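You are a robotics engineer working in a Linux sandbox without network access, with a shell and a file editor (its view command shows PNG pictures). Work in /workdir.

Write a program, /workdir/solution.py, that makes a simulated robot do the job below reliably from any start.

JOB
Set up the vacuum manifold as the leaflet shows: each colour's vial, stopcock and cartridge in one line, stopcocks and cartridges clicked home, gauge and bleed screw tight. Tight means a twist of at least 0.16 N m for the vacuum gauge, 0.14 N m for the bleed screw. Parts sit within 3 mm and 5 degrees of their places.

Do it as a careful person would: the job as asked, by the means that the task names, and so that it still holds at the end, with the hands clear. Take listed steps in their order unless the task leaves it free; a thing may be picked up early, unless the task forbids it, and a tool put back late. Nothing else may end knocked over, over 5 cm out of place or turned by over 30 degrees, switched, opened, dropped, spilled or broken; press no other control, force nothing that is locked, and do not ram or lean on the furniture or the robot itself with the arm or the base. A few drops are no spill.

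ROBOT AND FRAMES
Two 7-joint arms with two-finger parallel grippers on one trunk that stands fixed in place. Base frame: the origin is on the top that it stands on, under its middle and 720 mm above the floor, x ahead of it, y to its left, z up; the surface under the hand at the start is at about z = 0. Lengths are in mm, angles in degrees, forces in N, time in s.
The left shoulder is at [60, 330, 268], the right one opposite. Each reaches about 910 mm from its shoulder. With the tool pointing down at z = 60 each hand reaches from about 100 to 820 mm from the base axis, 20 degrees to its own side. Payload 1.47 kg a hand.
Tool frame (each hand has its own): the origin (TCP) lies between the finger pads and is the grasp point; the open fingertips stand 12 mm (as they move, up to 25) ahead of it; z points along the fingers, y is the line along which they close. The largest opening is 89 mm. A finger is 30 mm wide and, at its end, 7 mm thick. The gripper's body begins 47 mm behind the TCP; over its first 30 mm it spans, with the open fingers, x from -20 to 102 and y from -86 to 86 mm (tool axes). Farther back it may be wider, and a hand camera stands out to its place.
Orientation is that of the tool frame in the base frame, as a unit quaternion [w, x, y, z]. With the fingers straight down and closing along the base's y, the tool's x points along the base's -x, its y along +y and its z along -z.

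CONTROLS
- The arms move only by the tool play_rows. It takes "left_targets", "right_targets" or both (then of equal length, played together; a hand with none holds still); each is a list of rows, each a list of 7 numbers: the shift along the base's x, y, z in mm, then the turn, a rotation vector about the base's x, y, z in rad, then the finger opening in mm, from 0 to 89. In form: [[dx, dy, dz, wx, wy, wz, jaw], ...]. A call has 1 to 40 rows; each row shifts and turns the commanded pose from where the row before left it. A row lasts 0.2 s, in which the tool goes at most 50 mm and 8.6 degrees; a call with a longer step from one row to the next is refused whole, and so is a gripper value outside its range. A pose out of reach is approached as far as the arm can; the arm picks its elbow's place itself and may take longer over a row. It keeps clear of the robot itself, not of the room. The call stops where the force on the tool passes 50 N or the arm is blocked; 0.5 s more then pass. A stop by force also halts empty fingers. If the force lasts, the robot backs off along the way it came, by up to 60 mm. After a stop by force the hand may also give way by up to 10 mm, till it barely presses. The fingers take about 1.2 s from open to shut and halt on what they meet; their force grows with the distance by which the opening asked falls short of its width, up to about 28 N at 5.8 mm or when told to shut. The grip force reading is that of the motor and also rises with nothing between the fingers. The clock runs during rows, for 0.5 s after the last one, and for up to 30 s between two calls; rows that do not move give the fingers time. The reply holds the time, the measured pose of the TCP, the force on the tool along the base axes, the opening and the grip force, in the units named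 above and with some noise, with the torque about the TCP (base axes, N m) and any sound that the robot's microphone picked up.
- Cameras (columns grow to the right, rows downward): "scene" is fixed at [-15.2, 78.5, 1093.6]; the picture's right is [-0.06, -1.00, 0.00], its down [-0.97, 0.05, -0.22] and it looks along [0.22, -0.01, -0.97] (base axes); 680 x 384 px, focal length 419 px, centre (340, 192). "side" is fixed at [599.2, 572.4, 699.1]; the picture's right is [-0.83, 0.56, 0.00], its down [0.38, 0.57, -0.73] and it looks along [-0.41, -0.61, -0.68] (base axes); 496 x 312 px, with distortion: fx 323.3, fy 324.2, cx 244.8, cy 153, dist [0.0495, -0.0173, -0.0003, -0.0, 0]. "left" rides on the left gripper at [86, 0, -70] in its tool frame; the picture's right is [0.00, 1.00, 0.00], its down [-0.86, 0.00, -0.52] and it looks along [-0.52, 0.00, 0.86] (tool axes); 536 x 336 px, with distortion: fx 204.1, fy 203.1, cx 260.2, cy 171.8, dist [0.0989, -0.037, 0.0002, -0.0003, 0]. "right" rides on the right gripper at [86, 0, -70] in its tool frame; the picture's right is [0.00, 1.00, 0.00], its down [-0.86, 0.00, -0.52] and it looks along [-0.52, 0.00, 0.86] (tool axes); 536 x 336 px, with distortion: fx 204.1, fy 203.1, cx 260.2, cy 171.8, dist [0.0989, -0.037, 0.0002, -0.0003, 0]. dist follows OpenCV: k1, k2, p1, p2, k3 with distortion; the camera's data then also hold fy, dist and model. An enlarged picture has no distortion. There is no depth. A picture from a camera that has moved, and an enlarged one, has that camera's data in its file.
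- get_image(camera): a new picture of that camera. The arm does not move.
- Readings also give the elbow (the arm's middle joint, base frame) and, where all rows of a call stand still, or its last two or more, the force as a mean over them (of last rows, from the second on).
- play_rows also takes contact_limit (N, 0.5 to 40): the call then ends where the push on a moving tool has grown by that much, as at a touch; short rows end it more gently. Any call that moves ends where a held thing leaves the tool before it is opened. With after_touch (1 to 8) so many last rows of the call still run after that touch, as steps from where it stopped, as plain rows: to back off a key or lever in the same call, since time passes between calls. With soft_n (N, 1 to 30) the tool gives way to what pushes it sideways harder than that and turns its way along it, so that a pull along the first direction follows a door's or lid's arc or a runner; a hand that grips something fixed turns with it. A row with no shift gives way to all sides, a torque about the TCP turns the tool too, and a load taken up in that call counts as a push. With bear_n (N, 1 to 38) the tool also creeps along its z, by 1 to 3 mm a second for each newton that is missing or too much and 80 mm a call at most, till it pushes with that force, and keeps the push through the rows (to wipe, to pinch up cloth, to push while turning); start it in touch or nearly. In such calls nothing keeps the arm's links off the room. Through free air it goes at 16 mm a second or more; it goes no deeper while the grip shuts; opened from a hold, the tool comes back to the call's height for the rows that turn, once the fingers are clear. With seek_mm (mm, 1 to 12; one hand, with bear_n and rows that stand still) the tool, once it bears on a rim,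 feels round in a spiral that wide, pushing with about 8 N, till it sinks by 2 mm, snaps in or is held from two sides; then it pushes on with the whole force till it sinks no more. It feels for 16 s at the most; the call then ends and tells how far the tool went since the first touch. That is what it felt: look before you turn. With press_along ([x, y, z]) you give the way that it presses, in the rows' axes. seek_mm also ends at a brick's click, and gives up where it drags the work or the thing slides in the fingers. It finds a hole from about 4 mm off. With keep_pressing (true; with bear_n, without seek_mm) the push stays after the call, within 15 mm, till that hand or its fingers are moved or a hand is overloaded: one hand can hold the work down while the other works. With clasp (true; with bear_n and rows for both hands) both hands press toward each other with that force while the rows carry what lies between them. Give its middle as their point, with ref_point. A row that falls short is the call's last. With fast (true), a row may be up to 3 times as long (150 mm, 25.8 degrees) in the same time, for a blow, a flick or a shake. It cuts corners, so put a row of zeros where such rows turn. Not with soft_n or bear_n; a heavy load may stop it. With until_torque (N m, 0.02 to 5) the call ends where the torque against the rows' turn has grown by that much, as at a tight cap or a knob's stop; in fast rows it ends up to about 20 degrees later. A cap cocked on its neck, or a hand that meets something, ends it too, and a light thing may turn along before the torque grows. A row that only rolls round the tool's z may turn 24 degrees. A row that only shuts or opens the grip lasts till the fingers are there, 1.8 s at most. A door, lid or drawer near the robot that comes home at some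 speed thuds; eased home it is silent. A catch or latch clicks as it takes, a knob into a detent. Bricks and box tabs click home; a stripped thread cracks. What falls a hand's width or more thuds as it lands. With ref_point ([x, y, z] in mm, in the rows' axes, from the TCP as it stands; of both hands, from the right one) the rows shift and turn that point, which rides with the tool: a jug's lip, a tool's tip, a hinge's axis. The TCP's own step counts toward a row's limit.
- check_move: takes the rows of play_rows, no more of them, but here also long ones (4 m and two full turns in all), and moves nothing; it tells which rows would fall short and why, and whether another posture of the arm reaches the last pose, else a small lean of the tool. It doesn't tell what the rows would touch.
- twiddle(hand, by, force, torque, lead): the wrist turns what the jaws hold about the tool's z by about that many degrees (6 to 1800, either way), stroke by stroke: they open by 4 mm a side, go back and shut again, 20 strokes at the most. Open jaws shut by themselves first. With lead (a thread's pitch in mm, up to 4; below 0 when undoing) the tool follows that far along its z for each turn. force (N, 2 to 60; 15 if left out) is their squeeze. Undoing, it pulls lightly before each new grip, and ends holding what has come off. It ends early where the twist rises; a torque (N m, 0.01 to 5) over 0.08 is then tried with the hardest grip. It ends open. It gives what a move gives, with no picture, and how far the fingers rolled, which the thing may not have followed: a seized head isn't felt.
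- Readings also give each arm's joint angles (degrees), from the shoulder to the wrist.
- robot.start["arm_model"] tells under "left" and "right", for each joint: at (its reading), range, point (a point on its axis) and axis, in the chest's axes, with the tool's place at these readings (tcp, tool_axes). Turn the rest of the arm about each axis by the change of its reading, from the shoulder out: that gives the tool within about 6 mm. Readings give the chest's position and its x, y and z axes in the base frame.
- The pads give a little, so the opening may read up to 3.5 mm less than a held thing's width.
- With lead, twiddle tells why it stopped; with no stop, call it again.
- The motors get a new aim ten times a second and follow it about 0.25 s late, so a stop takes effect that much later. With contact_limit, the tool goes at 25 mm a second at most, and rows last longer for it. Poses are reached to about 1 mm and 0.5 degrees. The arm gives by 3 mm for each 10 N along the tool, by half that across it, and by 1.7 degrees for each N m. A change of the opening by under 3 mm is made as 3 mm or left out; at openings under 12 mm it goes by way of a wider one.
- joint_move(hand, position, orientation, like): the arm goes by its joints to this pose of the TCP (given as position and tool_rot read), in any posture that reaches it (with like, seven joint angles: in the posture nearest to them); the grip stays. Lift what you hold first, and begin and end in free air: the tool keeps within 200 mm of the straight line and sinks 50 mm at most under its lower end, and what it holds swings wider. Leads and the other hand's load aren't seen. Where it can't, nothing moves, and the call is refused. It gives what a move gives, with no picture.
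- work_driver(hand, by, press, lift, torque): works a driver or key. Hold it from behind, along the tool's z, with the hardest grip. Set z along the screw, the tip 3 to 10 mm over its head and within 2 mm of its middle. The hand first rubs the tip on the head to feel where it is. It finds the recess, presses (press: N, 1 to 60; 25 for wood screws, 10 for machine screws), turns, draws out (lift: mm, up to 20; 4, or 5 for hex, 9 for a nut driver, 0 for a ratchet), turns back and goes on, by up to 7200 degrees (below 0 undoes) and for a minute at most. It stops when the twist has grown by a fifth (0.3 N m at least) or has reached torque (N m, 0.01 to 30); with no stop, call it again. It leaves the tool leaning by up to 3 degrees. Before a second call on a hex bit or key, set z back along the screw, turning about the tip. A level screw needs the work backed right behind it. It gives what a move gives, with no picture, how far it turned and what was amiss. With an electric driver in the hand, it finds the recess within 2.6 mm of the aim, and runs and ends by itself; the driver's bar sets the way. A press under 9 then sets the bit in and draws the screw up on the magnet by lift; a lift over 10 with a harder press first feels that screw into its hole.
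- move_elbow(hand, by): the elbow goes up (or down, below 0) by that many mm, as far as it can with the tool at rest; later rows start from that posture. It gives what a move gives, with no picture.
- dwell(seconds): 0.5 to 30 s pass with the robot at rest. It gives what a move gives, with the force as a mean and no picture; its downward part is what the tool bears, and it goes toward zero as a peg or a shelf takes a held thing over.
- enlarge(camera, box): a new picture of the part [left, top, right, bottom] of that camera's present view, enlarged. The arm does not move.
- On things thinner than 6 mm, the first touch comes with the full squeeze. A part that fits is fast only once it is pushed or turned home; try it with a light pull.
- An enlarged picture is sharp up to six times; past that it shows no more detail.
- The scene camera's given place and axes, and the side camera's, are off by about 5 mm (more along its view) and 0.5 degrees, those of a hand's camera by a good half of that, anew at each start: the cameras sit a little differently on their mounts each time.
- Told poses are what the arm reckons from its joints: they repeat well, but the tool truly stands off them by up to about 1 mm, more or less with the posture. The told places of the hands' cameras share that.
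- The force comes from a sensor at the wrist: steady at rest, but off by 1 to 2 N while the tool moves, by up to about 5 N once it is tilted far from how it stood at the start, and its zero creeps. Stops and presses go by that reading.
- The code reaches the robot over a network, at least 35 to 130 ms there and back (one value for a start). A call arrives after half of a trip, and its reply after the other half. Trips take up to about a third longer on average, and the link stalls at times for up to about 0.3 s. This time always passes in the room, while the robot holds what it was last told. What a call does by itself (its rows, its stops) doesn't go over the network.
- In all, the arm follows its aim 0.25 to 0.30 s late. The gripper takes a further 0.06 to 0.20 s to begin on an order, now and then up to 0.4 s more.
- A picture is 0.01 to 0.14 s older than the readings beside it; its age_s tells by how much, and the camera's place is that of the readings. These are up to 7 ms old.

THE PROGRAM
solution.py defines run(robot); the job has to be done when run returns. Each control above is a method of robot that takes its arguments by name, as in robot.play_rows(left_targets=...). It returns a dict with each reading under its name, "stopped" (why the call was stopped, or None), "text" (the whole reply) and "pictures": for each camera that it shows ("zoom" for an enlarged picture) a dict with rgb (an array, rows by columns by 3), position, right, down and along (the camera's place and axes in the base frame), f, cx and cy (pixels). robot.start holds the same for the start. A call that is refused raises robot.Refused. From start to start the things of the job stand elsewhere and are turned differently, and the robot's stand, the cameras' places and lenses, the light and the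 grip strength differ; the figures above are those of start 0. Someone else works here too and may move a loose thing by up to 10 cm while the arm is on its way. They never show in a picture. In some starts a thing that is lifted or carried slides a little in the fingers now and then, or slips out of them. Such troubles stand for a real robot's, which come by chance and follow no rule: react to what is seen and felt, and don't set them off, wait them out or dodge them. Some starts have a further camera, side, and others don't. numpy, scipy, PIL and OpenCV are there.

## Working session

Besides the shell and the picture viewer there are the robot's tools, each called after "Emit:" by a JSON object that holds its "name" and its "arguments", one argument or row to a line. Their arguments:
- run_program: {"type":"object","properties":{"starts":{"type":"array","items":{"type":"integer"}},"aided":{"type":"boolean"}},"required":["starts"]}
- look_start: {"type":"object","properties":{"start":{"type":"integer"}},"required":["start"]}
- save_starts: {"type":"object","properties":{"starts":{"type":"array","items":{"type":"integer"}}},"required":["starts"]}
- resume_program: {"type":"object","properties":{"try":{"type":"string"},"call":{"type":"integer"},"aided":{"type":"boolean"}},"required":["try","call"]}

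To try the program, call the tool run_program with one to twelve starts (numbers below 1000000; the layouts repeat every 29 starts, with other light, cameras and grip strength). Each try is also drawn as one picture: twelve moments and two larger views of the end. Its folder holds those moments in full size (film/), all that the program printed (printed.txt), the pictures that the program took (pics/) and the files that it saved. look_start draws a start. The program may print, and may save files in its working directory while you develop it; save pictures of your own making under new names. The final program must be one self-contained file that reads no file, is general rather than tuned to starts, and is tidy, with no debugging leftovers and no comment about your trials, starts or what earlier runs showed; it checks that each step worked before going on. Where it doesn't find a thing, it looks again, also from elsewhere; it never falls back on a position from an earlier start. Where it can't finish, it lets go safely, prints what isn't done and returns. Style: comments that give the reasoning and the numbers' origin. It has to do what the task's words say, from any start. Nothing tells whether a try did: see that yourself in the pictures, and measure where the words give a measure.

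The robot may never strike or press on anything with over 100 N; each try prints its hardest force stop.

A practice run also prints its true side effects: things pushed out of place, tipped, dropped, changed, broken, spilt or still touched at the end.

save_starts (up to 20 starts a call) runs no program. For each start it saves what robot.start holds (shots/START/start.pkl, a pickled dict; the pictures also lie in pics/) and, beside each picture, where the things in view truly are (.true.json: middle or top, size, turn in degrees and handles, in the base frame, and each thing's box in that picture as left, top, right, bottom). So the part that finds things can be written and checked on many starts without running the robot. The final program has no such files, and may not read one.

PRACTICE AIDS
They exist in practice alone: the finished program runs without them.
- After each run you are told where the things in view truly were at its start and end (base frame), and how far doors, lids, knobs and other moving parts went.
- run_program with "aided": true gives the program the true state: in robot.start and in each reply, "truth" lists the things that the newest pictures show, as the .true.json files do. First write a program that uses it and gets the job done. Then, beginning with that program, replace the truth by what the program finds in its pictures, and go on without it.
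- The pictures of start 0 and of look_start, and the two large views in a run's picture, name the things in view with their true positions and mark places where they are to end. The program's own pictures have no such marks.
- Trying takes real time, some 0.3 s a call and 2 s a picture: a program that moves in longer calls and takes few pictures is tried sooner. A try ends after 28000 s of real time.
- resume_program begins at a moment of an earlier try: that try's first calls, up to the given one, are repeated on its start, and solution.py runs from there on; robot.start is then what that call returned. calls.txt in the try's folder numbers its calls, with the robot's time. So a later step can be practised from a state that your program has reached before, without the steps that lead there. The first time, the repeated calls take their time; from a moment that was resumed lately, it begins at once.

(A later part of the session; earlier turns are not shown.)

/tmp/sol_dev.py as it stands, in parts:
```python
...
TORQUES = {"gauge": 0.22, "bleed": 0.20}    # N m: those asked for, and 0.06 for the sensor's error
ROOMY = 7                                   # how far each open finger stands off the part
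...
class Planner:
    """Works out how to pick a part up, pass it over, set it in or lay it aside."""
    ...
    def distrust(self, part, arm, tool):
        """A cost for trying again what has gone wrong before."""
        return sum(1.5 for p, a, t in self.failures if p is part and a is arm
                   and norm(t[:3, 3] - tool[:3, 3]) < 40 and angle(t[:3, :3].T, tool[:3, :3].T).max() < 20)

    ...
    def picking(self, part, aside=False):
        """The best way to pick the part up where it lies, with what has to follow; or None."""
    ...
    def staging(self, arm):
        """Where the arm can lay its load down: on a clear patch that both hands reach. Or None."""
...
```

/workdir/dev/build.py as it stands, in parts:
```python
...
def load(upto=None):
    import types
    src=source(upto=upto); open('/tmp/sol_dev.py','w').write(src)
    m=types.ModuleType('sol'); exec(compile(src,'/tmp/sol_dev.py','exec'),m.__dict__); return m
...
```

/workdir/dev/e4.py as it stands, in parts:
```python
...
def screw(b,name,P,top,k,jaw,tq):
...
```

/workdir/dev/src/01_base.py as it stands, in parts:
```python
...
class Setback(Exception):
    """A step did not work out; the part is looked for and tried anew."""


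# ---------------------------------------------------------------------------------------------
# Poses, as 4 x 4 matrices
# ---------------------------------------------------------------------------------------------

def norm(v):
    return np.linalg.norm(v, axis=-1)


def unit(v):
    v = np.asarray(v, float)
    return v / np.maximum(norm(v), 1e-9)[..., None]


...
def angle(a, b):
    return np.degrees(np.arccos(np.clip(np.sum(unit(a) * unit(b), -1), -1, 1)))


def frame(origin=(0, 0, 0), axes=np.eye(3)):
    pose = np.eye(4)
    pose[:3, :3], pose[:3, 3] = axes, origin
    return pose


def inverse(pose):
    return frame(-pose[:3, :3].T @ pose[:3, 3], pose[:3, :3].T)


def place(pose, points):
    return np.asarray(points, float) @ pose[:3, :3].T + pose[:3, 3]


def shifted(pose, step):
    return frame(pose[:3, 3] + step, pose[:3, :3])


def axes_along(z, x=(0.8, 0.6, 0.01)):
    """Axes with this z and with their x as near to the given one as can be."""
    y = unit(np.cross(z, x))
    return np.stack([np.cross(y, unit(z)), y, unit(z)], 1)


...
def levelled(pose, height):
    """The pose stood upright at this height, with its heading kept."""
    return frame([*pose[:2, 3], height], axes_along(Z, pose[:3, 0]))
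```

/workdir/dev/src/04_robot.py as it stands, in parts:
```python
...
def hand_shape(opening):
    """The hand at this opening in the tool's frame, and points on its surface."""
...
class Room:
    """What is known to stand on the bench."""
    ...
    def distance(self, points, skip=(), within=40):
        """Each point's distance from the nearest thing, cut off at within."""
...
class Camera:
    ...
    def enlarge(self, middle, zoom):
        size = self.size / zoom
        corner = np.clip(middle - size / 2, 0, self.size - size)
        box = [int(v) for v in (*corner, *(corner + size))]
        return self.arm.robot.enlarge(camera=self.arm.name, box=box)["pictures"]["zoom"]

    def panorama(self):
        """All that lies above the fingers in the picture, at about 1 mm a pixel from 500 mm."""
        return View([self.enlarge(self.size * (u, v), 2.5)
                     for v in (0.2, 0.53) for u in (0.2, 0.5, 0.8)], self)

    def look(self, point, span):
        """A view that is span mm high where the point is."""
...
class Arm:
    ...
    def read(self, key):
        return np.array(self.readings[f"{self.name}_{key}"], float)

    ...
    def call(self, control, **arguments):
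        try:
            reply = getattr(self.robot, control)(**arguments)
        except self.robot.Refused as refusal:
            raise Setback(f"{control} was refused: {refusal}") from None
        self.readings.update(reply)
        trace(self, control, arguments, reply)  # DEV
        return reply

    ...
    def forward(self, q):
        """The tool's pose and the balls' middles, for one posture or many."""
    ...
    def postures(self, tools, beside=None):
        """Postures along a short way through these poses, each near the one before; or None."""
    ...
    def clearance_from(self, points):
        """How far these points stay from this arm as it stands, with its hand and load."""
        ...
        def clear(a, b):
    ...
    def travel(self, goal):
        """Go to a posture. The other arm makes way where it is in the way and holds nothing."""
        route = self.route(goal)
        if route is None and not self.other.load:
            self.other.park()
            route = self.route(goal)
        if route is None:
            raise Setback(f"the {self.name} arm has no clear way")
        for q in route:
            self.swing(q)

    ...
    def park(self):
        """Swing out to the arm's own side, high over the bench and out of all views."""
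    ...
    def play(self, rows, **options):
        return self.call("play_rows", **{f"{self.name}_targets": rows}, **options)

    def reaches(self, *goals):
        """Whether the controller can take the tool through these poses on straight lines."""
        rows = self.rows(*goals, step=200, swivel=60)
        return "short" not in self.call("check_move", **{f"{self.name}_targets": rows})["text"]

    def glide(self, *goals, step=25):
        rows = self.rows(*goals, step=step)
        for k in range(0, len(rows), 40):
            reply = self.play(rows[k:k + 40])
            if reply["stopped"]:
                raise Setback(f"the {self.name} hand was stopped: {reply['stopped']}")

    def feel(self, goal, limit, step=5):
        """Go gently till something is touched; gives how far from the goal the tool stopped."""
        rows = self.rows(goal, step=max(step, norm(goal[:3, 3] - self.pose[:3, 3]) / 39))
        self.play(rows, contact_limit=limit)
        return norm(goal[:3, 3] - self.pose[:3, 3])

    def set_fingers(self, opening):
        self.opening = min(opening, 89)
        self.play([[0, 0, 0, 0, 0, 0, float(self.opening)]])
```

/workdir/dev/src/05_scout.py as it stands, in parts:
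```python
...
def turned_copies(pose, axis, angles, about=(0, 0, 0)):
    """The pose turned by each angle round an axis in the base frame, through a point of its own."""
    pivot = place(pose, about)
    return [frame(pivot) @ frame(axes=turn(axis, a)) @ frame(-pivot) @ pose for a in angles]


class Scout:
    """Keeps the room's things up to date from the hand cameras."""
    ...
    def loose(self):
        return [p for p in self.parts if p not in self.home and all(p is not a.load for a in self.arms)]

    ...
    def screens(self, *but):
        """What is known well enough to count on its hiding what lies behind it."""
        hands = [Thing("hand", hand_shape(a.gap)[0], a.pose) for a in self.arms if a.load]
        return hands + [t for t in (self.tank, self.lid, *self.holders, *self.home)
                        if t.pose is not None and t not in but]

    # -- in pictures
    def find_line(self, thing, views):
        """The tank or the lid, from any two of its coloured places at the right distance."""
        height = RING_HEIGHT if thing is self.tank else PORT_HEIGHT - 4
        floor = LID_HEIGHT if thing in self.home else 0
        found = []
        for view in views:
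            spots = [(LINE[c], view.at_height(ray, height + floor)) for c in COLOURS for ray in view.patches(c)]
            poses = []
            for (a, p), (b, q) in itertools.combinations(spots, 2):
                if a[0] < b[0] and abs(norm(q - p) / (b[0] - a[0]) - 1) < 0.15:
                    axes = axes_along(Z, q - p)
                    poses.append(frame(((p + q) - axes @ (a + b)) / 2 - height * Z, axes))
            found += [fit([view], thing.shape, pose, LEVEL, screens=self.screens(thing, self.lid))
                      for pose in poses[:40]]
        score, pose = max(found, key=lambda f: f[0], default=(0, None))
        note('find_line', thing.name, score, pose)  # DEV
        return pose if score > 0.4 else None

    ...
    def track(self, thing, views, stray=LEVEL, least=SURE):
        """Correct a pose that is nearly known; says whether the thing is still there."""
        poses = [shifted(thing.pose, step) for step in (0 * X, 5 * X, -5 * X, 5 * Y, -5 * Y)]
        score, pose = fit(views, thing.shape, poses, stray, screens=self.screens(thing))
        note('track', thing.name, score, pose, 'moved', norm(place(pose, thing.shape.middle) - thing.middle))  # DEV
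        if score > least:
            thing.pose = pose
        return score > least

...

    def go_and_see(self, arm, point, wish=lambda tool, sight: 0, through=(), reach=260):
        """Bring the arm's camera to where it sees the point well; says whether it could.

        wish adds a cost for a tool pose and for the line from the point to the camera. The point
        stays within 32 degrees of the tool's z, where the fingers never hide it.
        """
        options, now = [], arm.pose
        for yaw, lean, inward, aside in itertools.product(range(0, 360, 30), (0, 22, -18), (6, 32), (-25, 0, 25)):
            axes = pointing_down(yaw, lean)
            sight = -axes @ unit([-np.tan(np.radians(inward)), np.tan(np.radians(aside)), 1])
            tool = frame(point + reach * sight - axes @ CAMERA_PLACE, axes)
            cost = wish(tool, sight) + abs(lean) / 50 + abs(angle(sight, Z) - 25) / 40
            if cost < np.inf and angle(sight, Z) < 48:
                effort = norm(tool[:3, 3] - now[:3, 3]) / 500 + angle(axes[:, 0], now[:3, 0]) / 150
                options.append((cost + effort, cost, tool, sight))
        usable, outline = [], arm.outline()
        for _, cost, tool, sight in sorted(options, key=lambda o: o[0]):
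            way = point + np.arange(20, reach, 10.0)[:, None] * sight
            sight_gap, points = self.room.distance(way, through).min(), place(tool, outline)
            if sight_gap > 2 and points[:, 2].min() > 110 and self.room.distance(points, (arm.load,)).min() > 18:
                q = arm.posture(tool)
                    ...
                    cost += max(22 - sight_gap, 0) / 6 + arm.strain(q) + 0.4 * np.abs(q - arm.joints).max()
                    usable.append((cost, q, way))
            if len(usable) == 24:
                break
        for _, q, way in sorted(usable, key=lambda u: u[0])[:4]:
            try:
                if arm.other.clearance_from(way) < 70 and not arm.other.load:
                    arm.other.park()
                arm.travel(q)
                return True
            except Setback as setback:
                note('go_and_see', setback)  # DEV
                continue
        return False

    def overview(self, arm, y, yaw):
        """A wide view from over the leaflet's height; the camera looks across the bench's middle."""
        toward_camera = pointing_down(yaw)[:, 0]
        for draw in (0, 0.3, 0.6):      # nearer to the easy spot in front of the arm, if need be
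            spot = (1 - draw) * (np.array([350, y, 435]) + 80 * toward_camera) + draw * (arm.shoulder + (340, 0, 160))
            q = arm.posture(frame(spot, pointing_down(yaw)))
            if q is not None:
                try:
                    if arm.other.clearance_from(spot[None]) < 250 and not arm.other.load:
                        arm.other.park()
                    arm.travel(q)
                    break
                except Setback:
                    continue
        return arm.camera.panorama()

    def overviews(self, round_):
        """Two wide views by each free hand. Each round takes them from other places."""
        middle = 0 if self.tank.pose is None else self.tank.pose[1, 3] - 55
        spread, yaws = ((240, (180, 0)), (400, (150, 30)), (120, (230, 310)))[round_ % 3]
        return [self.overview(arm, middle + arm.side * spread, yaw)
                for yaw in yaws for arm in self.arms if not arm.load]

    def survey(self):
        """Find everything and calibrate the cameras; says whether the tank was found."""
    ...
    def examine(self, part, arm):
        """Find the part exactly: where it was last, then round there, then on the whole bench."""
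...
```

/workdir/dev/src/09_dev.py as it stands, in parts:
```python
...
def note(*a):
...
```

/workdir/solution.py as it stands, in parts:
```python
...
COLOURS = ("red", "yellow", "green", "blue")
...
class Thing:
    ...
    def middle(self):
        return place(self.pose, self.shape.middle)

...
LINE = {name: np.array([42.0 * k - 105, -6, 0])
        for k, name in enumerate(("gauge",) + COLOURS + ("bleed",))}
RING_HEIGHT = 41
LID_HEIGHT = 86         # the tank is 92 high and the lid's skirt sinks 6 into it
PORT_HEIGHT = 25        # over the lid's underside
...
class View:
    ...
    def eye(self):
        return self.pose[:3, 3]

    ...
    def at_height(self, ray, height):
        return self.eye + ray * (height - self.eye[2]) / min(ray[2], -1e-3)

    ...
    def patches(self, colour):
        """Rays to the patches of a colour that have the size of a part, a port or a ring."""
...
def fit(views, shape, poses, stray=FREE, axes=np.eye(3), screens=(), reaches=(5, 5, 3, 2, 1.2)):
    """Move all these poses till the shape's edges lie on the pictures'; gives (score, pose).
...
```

```bash
cd /workdir && python - <<'E'
s=open('dev/src/04_robot.py').read()
s=s.replace('''        return self.arm.robot.enlarge(camera=self.arm.name, box=box)["pictures"]["zoom"]
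''','''        reply = self.arm.robot.enlarge(camera=self.arm.name, box=box)
        keep_truth(reply)  # DEV
        return reply["pictures"]["zoom"]
''')
a=s.index('    def feel(self, goal, limit, step=5):'); b=s.index('    def set_fingers(self')
s=s[:a]+'''    def approach(self, plan):
        """Come down a plan's way as far as its last pose but one, with the other arm well clear."""
        points = np.r_[self.forward(plan.posture)[1], place(plan.way[0], self.outline()[::5])]
        if not self.other.load and self.other.clearance_from(points) < 120:
            self.other.park()
        self.travel(plan.posture)
        if not self.reaches(*plan.way[1::-1]):
            raise Setback(f"the {self.name} arm can't reach all the way")
        self.glide(plan.way[1])

    def withdraw(self):
        """Leave a tight place, upward or back along the tool, whichever leaves more room."""
        outline, way = self.outline(), [self.pose]

        def gap(tool):
            return self.room.distance(place(tool, outline)).min()

        while len(way) < 14 and (gap(way[-1]) < 14 or place(way[-1], outline)[:, 2].min() < 50):
            steps = [shifted(way[-1], 14 * unit(Z - k * way[0][:3, 2])) for k in (0, 1, 1000)]
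            gaps = [min(gap(step), 8) - 0.3 * k for k, step in enumerate(steps)]
            way.append(steps[np.argmax(gaps)])
        if way[1:]:
            self.glide(*way[1:])

    def feel(self, goal, limit=4):
        """Go gently till something is touched; gives how far from the goal the tool stopped.

        A stop takes 0.25 s to act, so the last 10 mm, where a touch is likely, are taken slowly.
        """
        step = goal[:3, 3] - self.pose[:3, 3]
        last = unit(step) * min(norm(step), 10)
        rows = self.rows(shifted(goal, -last), step=max(4, norm(step) / 30))
        self.play(rows + [[*(last / 6).tolist(), 0, 0, 0, float(self.opening)]] * 6, contact_limit=limit)
        return norm(goal[:3, 3] - self.pose[:3, 3])

    def nudge(self, step):
        self.play([[*np.asarray(step, float).tolist(), 0, 0, 0, float(self.opening)]])

    def press(self, force, seconds, **options):
        """Push straight down with this force; gives the reply's text."""
        rows = [[0, 0, 0, 0, 0, 0, float(self.opening)]] * int(seconds / 0.2)
        return self.play(rows, bear_n=force, press_along=[0, 0, -1], **options)["text"]

    def ease(self, unloaded):
        """Take a push off again, or the hand would spring forward on letting go."""
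        for _ in range(3):
            force = self.read("ft_force") - unloaded
            if force[2] < 2.5:
                break
            self.nudge((force - Z) * (0.1, 0.1, 0.25))      # a little under the arm's give, in mm per N

'''+s[b:]
open('dev/src/04_robot.py','w').write(s)

s=open('dev/src/05_scout.py').read()
s=s.replace('''        hands = [Thing("hand", hand_shape(a.gap)[0], a.pose) for a in self.arms if a.load]
        return hands + [t for t in (self.tank, self.lid, *self.holders, *self.home)
                        if t.pose is not None and t not in but]
''','''        hands = [Thing("hand", hand_shape(a.gap)[0], a.pose) for a in self.arms]
        loads = [Thing("load", a.load.shape, a.pose @ a.grip) for a in self.arms if a.load not in (None, *but)]
        return hands + loads + [t for t in dict.fromkeys((self.tank, self.lid, *self.holders, *self.home))
                                if t.pose is not None and t not in but]
''')
s=s.replace('''        height = RING_HEIGHT if thing is self.tank else PORT_HEIGHT - 4
        floor = LID_HEIGHT if thing in self.home else 0
        found = []
        for view in views:
            spots = [(LINE[c], view.at_height(ray, height + floor)) for c in COLOURS for ray in view.patches(c)]
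            poses = []
            for (a, p), (b, q) in itertools.combinations(spots, 2):
                if a[0] < b[0] and abs(norm(q - p) / (b[0] - a[0]) - 1) < 0.15:
                    axes = axes_along(Z, q - p)
                    poses.append(frame(((p + q) - axes @ (a + b)) / 2 - height * Z, axes))
''','''        floor = LID_HEIGHT if thing in self.home else 0
        heights = dict.fromkeys(COLOURS, RING_HEIGHT if thing is self.tank else floor + PORT_HEIGHT - 4)
        for part in self.home if thing is self.tank or floor else ():       # these stand on its places
            if part.colour:
                heights[part.colour] = max(heights[part.colour], part.seat + part.spot)
        found = []
        for view in views:
            spots = [(LINE[c], view.at_height(ray, heights[c]) * (1, 1, 0)) for c in COLOURS for ray in view.patches(c)]
            poses = []
            for (a, p), (b, q) in itertools.combinations(spots, 2):
                if a[0] < b[0] and abs(norm(q - p) / (b[0] - a[0]) - 1) < 0.15:
                    axes = axes_along(Z, q - p)
                    poses.append(frame(((p + q) - axes @ (a + b)) / 2 + floor * Z, axes))
''')
s=s.replace('''        note('track', thing.name, score, pose, 'moved', norm(place(pose, thing.shape.middle) - thing.middle))  # DEV
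''','''        note('track', thing.name, score, pose, 'moved', norm(place(pose, thing.shape.middle) - thing.middle), error(thing, pose))  # DEV
''')
s=s.replace('''    def go_and_see(self, arm, point, wish=lambda tool, sight: 0, through=(), reach=260):''','''    def go_and_see(self, arm, point, wish=lambda tool, sight: 0, through=(), reach=260, slant=25):''')
s=s.replace('''        wish adds a cost for a tool pose and for the line from the point to the camera. The point
        stays within 32 degrees of the tool's z, where the fingers never hide it.''','''        wish adds a cost for a tool pose and for the line from the point to the camera, which is
        best slant degrees off the upright. The point stays within 32 degrees of the tool's z, where
        the fingers never hide it.''')
s=s.replace("range(0, 360, 30), (0, 22, -18), (6, 32), (-25, 0, 25)):","range(0, 360, 30), (0, 22, -18, -36), (6, 32), (-25, 0, 25)):")
s=s.replace('''abs(angle(sight, Z) - 25) / 40
            if cost < np.inf and angle(sight, Z) < 48:''','''abs(angle(sight, Z) - slant) / 40
            if cost < np.inf and angle(sight, Z) < slant + 23:''')
s=s.replace('''            except Setback as setback:
                note('go_and_see', setback)  # DEV
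                continue
        return False
''','''            except NoWay:
                continue
        return False
''')
s=s.replace('''                    arm.travel(q)
                    break
                except Setback:
                    continue''','''                    arm.travel(q)
                    break
                except NoWay:
                    continue''')
s+='''
    # -- the manifold, and what a hand holds

    def follow(self, arm, point):
        """Correct the manifold's pose from where the arm is; it is loose, and may have been moved."""
        top = self.lid if self.lid in self.home else self.tank
        before = top.pose
        if not self.track(top, [arm.camera.look(point, 170)], least=0.3):
            for round_ in range(4):
                pose = self.find_line(top, self.overviews(round_ - 1) if round_ else [arm.camera.panorama()])
                if pose is not None:
                    top.pose = pose
                    break
            else:
                raise Setback(f"the {top.name} can't be found")
            before = None
        self.tank.pose = levelled(top.pose, 0)
        for part in self.home:
            part.pose = self.seat(part, part.spins[0])
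        if before is None or norm(place(top.pose @ inverse(before), point) - point) > 8:
            raise Setback("the manifold has moved")

    def fit_grip(self, arm, views):
        """Correct the held part's pose in the hand; gives how far its ends were off, or None.

        Between flat pads it can only slide along them and swivel about the line of closing. One
        view tells little along its own line of sight, so that way it is then left as it is.
        """
        part, tool = arm.load, arm.pose
        pose = tool @ arm.grip
        axes = axes_along(views[0].eye - place(pose, part.shape.middle), tool[:3, 1])
        single = len(views) == 1 and part is not self.lid
        stray = (1, 6, 0.2, 10, 1, 1) if single else (1.5, 6, 6, 10, 3, 3)
        poses = [shifted(p, k * axes[:, 1]) for k in (0, -5, 5)
                 for p in turned_copies(pose, tool[:3, 1], (0, -12, 12, -25, 25), part.stem + part.length * Z)]
        if part.kind == "stopcock" and not single:
            poses += turned_copies(pose, pose[:3, 2], (-40, -25, -12, 12, 25, 40))
        screens = self.screens(part)
        score, found = fit(views, part.shape, pose, stray, axes, screens, (3, 2, 1.2))
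        other_score, other = fit(views, part.shape, poses, stray, axes, screens)
        if other_score > score + 0.08:
            score, found = other_score, other
        if len(part.spins) > 1:     # a round part shows no turn about its axis
            found = frame(found[:3, 3], axes_along(found[:3, 2], pose[:3, 0]))
        ends = np.array([(0, 0, 0), (0, 0, part.length)])
        note('fit_grip', part.name, len(views), score, 'tip,top moved', place(inverse(tool) @ found, ends) - place(arm.grip, ends), 'grip', inverse(tool) @ found, error(part, found))  # DEV
        if score < 0.33:
            return None
        arm.grip = inverse(tool) @ found
        return norm(place(found, ends) - place(pose, ends)).max()

    def look_at_load(self, eye, arm):
        return eye.camera.look(place(arm.pose @ arm.grip, arm.load.shape.middle), 2 * arm.load.shape.radius + 45)

    def check_grip(self, arm):
        """See how the part sits in the hand. If it has slid, the other camera gives the depth."""
        grip, views = arm.grip, [self.look_at_load(arm, arm)]
        moved = self.fit_grip(arm, views)
        if moved is None or (moved > 2 and arm.load is not self.lid):
            point = place(arm.pose @ grip, 6 * Z)

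            def from_the_side(tool, sight):
                hidden = hand_shape(arm.gap)[0].distance(
                    place(inverse(arm.pose), point + np.arange(5, 200, 5)[:, None] * sight)).min() < 2
                return np.inf if hidden else 3 * abs(sight @ unit(views[0].eye - point))

            if self.go_and_see(arm.other, point, from_the_side, reach=290, slant=50):
                arm.grip = grip
                moved = self.fit_grip(arm, [self.look_at_load(eye, arm) for eye in (arm, arm.other)])
                arm.other.park()
        if moved is None:
            raise Setback(f"the {arm.load.name} isn't seen in the hand")
'''
open('dev/src/05_scout.py','w').write(s)

s=open('dev/src/01_base.py').read()
s=s.replace('''    """A step did not work out; the part is looked for and tried anew."""
''','''    """A step did not work out; the part is looked for and tried anew."""


class NoWay(Setback):
    """An arm can't get to where it should."""
''')
open('dev/src/01_base.py','w').write(s)
s=open('dev/src/04_robot.py').read()
s=s.replace('raise Setback(f"{control} was refused: {refusal}")','raise NoWay(f"{control} was refused: {refusal}")').replace('raise Setback(f"the {self.name} arm has no clear way")','raise NoWay(f"the {self.name} arm has no clear way")').replace('raise Setback(f"the {self.name} arm can\'t reach all the way")','raise NoWay(f"the {self.name} arm can\'t reach all the way")')
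s=s.replace('''            except Setback:
                # Joint moves keep''','''            except NoWay:
                # Joint moves keep''')
open('dev/src/04_robot.py','w').write(s)

s=open('dev/src/09_dev.py').read()
s=s.replace('# DEV>','''TRUTH = {}
NPIC = [0]
def keep_truth(reply):
    NPIC[0] += 1
    TRUTH.clear(); TRUTH.update({t['name'].replace('collection ', ''): t for t in reply.get('truth') or []})
def error(thing, pose):
    t = TRUTH.get('manifold tank' if thing.name == 'tank' else thing.name)
    if t is None or pose is None: return 'pic %d' % NPIC[0]
    return 'pic %d err %s tilt %.0f/%s yaw %s' % (NPIC[0], np.round(place(pose, thing.shape.middle) - t['centre'], 1).tolist(), angle(pose[:3, 2], Z), t['tilt'], t['yaw'])
def save_state(room, arms):
    import pickle
    pickle.dump([t.pose for t in room.things], open('state.pkl', 'wb'))
    pickle.dump({a.name: (a.camera.correction, a.camera.gains) for a in arms}, open('cams.pkl', 'wb'))
# DEV>''')
open('dev/src/09_dev.py','w').write(s)
E
cat > dev/src/07_job.py <<'E'

# ---------------------------------------------------------------------------------------------
# The job
# ---------------------------------------------------------------------------------------------

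LIGHT_PUSH = 5      # well over the force sensor's error
FIRM_PUSH = 22      # the push fits click home at 10 to 15 N
PITCH = 1.5         # of both threads, which take about three turns


class Job:
    def __init__(self, robot):
        room, readings = Room(), dict(robot.start)
        self.arms = left, right = [Arm(robot, name, room, readings) for name in ("left", "right")]
        left.other, right.other = right, left
        self.room, self.scout = room, Scout(room, self.arms)
        self.planner = Planner(self.scout)
        self.attempt = None     # the part, arm and tool pose now being tried
        self.misses = 0         # how often the present grip has let its part down

    def holder(self, part):
        return next((arm for arm in self.arms if arm.load is part), None)

    # -- single stages

    def pick(self, part, aside=False):
        scout = self.scout
        before = part.pose
        side = 0 if before is None else before[1, 3]
        scout.examine(part, min(self.arms, key=lambda arm: -arm.side * side))
        self.planner.known.clear()
        plan = self.planner.picking(part, aside)
        if plan is None:
            return self.make_room(part, aside)
        note('PICK', part.name, plan.arm.name, plan.use, 'cost', plan.cost, 'tool', plan.way[0], 'w', plan.width, plan.opening, 'grip', plan.grip, error(part, part.pose))  # DEV
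        arm, pose = plan.arm, part.pose
        self.attempt = part, arm, plan.way[0]
        arm.set_fingers(plan.opening)
        arm.approach(plan)
        # A last look, with this arm's own error in it, also shows if the part was moved meanwhile.
        round_ = abs(pose[2, 2]) > 0.95 and len(part.spins) > 1
        seen = scout.track(part, [arm.camera.look(part.middle, 2 * part.shape.radius + 60)],
                           (5, 5, 0.05, 0.05, 0.05, 0.05 if round_ else 8), 0.4)
        tool = part.pose @ inverse(plan.grip)
        # Where something spoils the view from here, it must do that the part has twice been found there.
        stayed = before is not None and norm(before[:3, 3] - pose[:3, 3]) < 2 and self.planner.distrust(*self.attempt)
        if norm(tool[:3, 3] - plan.way[0][:3, 3]) > 3.5 or not (seen or stayed):
            raise Setback(f"the {part.name} isn't where it was")
        arm.glide(tool @ frame(-55 * Z))
        short = arm.feel(tool)
        if short > 3:
            raise Setback(f"the fingers met something on their way to the {part.name}")
        arm.set_fingers(0)
        # The pads give a little, and a part that was met askew may turn square to them.
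        if not (abs(arm.gap + 1 - plan.width) < 3 or (plan.use == "lay aside" and arm.gap > 9)):
            arm.set_fingers(plan.opening)
            raise Setback(f"the fingers didn't get the {part.name} right")
        arm.load, arm.grip, part.pose = part, inverse(arm.pose) @ part.pose, None
        arm.grip[1, 3] = plan.grip[1, 3]
        self.misses = 2 * (plan.use == "lay aside")
        arm.withdraw()

    def make_room(self, part, aside):
        """No grip fits: lay the nearest loose neighbour aside."""
        near = [p for p in self.scout.loose() if p is not part and p.pose is not None
                and p.distance(part.middle) < part.shape.radius + 50]
        if aside or not near:
            raise Setback(f"the fingers have no room at the {part.name}")
        self.pick(min(near, key=lambda p: p.distance(part.middle)), aside=True)

    def lay_aside(self, arm):
        part, plan = arm.load, self.planner.staging(arm)
        if plan is None:
            raise Setback(f"there is no room to lay the {part.name} down")
        note('ASIDE', part.name, arm.name, plan.way[0])  # DEV
        self.attempt = part, arm, plan.way[0]
        arm.approach(plan)
        unloaded = arm.read("ft_force")
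        arm.feel(shifted(plan.way[0], -4 * Z), 3)
        arm.ease(unloaded)
        self.let_go(arm, arm.pose @ arm.grip)

    def let_go(self, arm, pose):
        arm.load.pose, arm.load = pose, None
        arm.set_fingers(arm.gap + 2 * ROOMY)
        arm.withdraw()

    def pass_over(self, giver, plan):
        scout, part, taker, held = self.scout, giver.load, giver.other, plan.held
        note('PASS', part.name, giver.name, plan.tool, 'cost', plan.cost, 'grip', held.grip)  # DEV
        self.attempt = part, giver, plan.tool
        taker.set_fingers(held.width + 2 * ROOMY)
        giver.travel(plan.postures[0])
        taker.travel(plan.postures[1])
        start, views = taker.pose, [scout.look_at_load(giver, giver)]
        try:
            for ahead in (25, 0):
                views.append(scout.look_at_load(taker, giver))
                if scout.fit_grip(giver, views) is None:
                    raise Setback(f"the {part.name} isn't seen in the hand")
                goal = giver.pose @ giver.grip @ inverse(held.grip)
                # If the part sits deeper in the giver's fingers than was meant, take less of it.
                for back in range(part.head - 4):
                    points = place(goal @ frame(-back * Z), taker.outline())
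                    if hand_shape(giver.gap)[0].distance(place(inverse(giver.pose), points)).min() > 1.8:
                        break
                if held.depth - back < 5 or not taker.reaches(goal @ frame(-(back + ahead) * Z)):
                    raise Setback(f"the other hand can't get at the {part.name}")
                taker.glide(goal @ frame(-(back + 25) * Z))
            if taker.feel(goal @ frame(-back * Z)) > 2.5:
                raise Setback(f"the hands met before the {part.name} was reached")
            grip = inverse(taker.pose) @ giver.pose @ giver.grip
            taker.set_fingers(0)
            if abs(taker.gap + 1 - held.width) > 3:
                raise Setback(f"the other hand didn't get the {part.name} right")
        except Setback:
            taker.set_fingers(held.width + 2 * ROOMY)
            taker.glide(start)
            raise
        # The pads centre the part and set it square to them.
        taker.load, taker.grip = part, frame(grip[:3, 3], axes_along(grip[:3, 2] * (1, 0, 1), held.grip[:3, 0]))
        taker.grip[1, 3], giver.load, self.misses = held.grip[1, 3], None, 0
        giver.set_fingers(giver.gap + 2 * ROOMY)
        giver.glide(giver.pose @ frame(-80 * Z))
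        giver.park()

    def set_in(self, arm, plan):
        scout, part = self.scout, arm.load
        note('SET', part.name, arm.name, plan.way[0], 'cost', plan.cost)  # DEV
        self.attempt = part, arm, plan.way[0]
        arm.approach(plan)
        if part is scout.lid:       # held over the tank, it would hide the rings
            arm.glide(shifted(arm.pose, 10 * Z - 70 * scout.tank.pose[:3, 1]))
        scout.follow(arm, place(scout.seat(part, 0), part.mouth * Z if part is not scout.lid else -45 * Z))
        scout.check_grip(arm)
        seat = scout.seat(part, plan.spin)
        tool = seat @ inverse(arm.grip)
        if angle(tool[:3, 2], plan.way[0][:3, 2]) > 5 or norm(tool[:3, 3] - plan.way[0][:3, 3]) > 12:
            raise Setback(f"the {part.name} has slid in the fingers")

        def tip():
            return (arm.pose @ arm.grip)[:3, 3] - seat[:3, 3]

        arm.glide(shifted(tool, plan.way[1][:3, 3] - plan.way[0][:3, 3]))
        unloaded = arm.read("ft_force")
        if arm.feel(shifted(tool, (part.mouth + 4) * Z)) > 3:
            raise Setback(f"something is in the way of the {part.name}")
        arm.nudge(-tip() * (1, 1, 0))
        heard = arm.press(LIGHT_PUSH, 1.8 + part.slips / 12, soft_n=2)
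        note('  light', tip())  # DEV
        if tip()[2] > part.mouth - part.slips / 2:      # on the hole's rim
            heard += arm.press(9, 1, seek_mm=4)
            note('  seek', tip())  # DEV
        if part.kind in ("stopcock", "cartridge"):
            for _ in range(2):
                if "snap" not in heard:
                    heard += arm.press(FIRM_PUSH, 2, soft_n=2)
                    note('  firm', tip())  # DEV
            done = "snap" in heard and tip()[2] < 3.5
        else:
            done = tip()[2] < part.mouth - part.slips / 2
        arm.ease(unloaded)
        if not done:
            raise Setback(f"the {part.name} didn't go in")
        if part.kind in TORQUES:
            self.tighten(arm, seat)
        else:
            self.let_go(arm, seat)
        scout.home.add(part)
        self.confirm(arm, part)

    def tighten(self, arm, seat):
        """Twiddling lets go between strokes; from the first one on, the thread holds the screw."""
        part, rolled = arm.load, 0
        part.pose, arm.load = seat, None
        for _ in range(4):
            reply = arm.call("twiddle", hand=arm.name, by=720, force=15, torque=TORQUES[part.kind], lead=PITCH)
            arm.opening = arm.gap
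            if "rose to the torque" in reply["text"]:
                return arm.withdraw()
        raise Setback(f"the {part.name} doesn't come tight")

    def confirm(self, arm, part):
        """See that the part stands in its place. One that has clicked or come tight is left alone."""
        scout, seat = self.scout, part.pose
        view = arm.camera.look(part.middle, 2 * part.shape.radius + 60)
        seen = scout.track(part, [view], (3, 3, 0.05, 0.05, 0.05, 1 if part is scout.lid else 5), 0.35)
        off = norm(part.middle - place(seat, part.shape.middle))
        note('CONFIRM', part.name, seen, off)  # DEV
        if not (seen and off < 3) and part.kind in ("vial", "lid"):
            scout.home.remove(part)
            raise Setback(f"the {part.name} doesn't sit right")
        part.pose = seat

    # -- the whole

    def advance(self, part):
        """Bring the part one stage nearer to its place."""
        planner = self.planner
        planner.known.clear()
        arm = next((arm for arm in self.arms if arm.load), None)
        if arm is None:
            return self.pick(part)
        if arm.load is part and self.misses < 2:
            seating = planner.seating(arm, part, arm.grip, arm.gap)
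            if seating:
                return self.set_in(arm, seating)
            meeting = angle(arm.grip[:3, 2], -Z) > 55 and planner.meeting(arm, part, arm.grip, arm.gap)
            if meeting:
                return self.pass_over(arm, meeting)
        self.lay_aside(arm)

    def recover(self):
        """After a setback: see whether the load is still there, and get into free air."""
        if self.attempt:
            self.planner.failures.append(self.attempt)
        self.misses += 1
        for arm in self.arms:
            if arm.load:
                arm.set_fingers(0)
                if arm.gap < 5:     # it has slipped out: start to look for it under the hand
                    note('DROPPED', arm.load.name, arm.pose)  # DEV
                    arm.load.pose, arm.load = levelled(arm.pose @ arm.grip, 0), None
                    arm.call("dwell", seconds=2)
            try:
                arm.withdraw()
            except Setback as setback:
                print(setback)

    def do_step(self, parts):
        """Set these parts in, those with most room first; says whether all are home."""
        scout, stages = self.scout, dict.fromkeys(parts, 0)

        def crowding(part):
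            return 0 if part.pose is None else -self.room.distance(part.middle[None], (part, *scout.holders), 150)[0]

        while True:
            # A part takes three stages, or five if it is laid aside first. The rest is for setbacks.
            waiting = [p for p in parts if p not in scout.home and stages[p] < 24]
            if not waiting:
                return scout.home.issuperset(parts)
            part = min(waiting, key=lambda p: (not self.holder(p), stages[p] // 6, crowding(p)))
            stages[part] += 1
            self.attempt = None
            try:
                self.advance(part)
            except Setback as setback:
                print(setback)
                note('SETBACK', setback)  # DEV
                stages[part] += 1
                self.recover()

    def clear_away(self):
        for arm in self.arms:
            try:
                if arm.load:
                    self.planner.known.clear()
                    self.lay_aside(arm)
                arm.withdraw()
                arm.park()
            except Setback as setback:
                print(setback)

    def work(self):
        scout = self.scout
        if scout.survey():
            save_state(self.room, self.arms)  # DEV
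            for kinds in (("vial",), ("lid",), ("gauge", "bleed"), ("stopcock",), ("cartridge",)):
                if not self.do_step([p for p in scout.parts + [scout.lid] if p.kind in kinds]):
                    break
        self.clear_away()
        missing = [p.name for p in scout.parts + [scout.lid] if p not in scout.home]
        print("Not set in: " + ", ".join(missing) if missing else "The manifold is set up.")


def run(robot):
    Job(robot).work()
E
python dev/build.py && python -c "
import ast;ast.parse(open('/workdir/solution.py').read())" && python -m pyflakes solution.py 2>/dev/null | head
```

```text
(no output)
```

```bash
cd /workdir && ls && wc -l dev/src/*.py solution.py
```

```text
dev
pics
runs
shots
solution.py
start0
view
    81 dev/src/01_base.py
   234 dev/src/02_shapes.py
   201 dev/src/03_vision.py
   431 dev/src/04_robot.py
   499 dev/src/05_scout.py
   303 dev/src/06_plan.py
   277 dev/src/07_job.py
    33 dev/src/09_dev.py
  2059 solution.py
  4118 total
```

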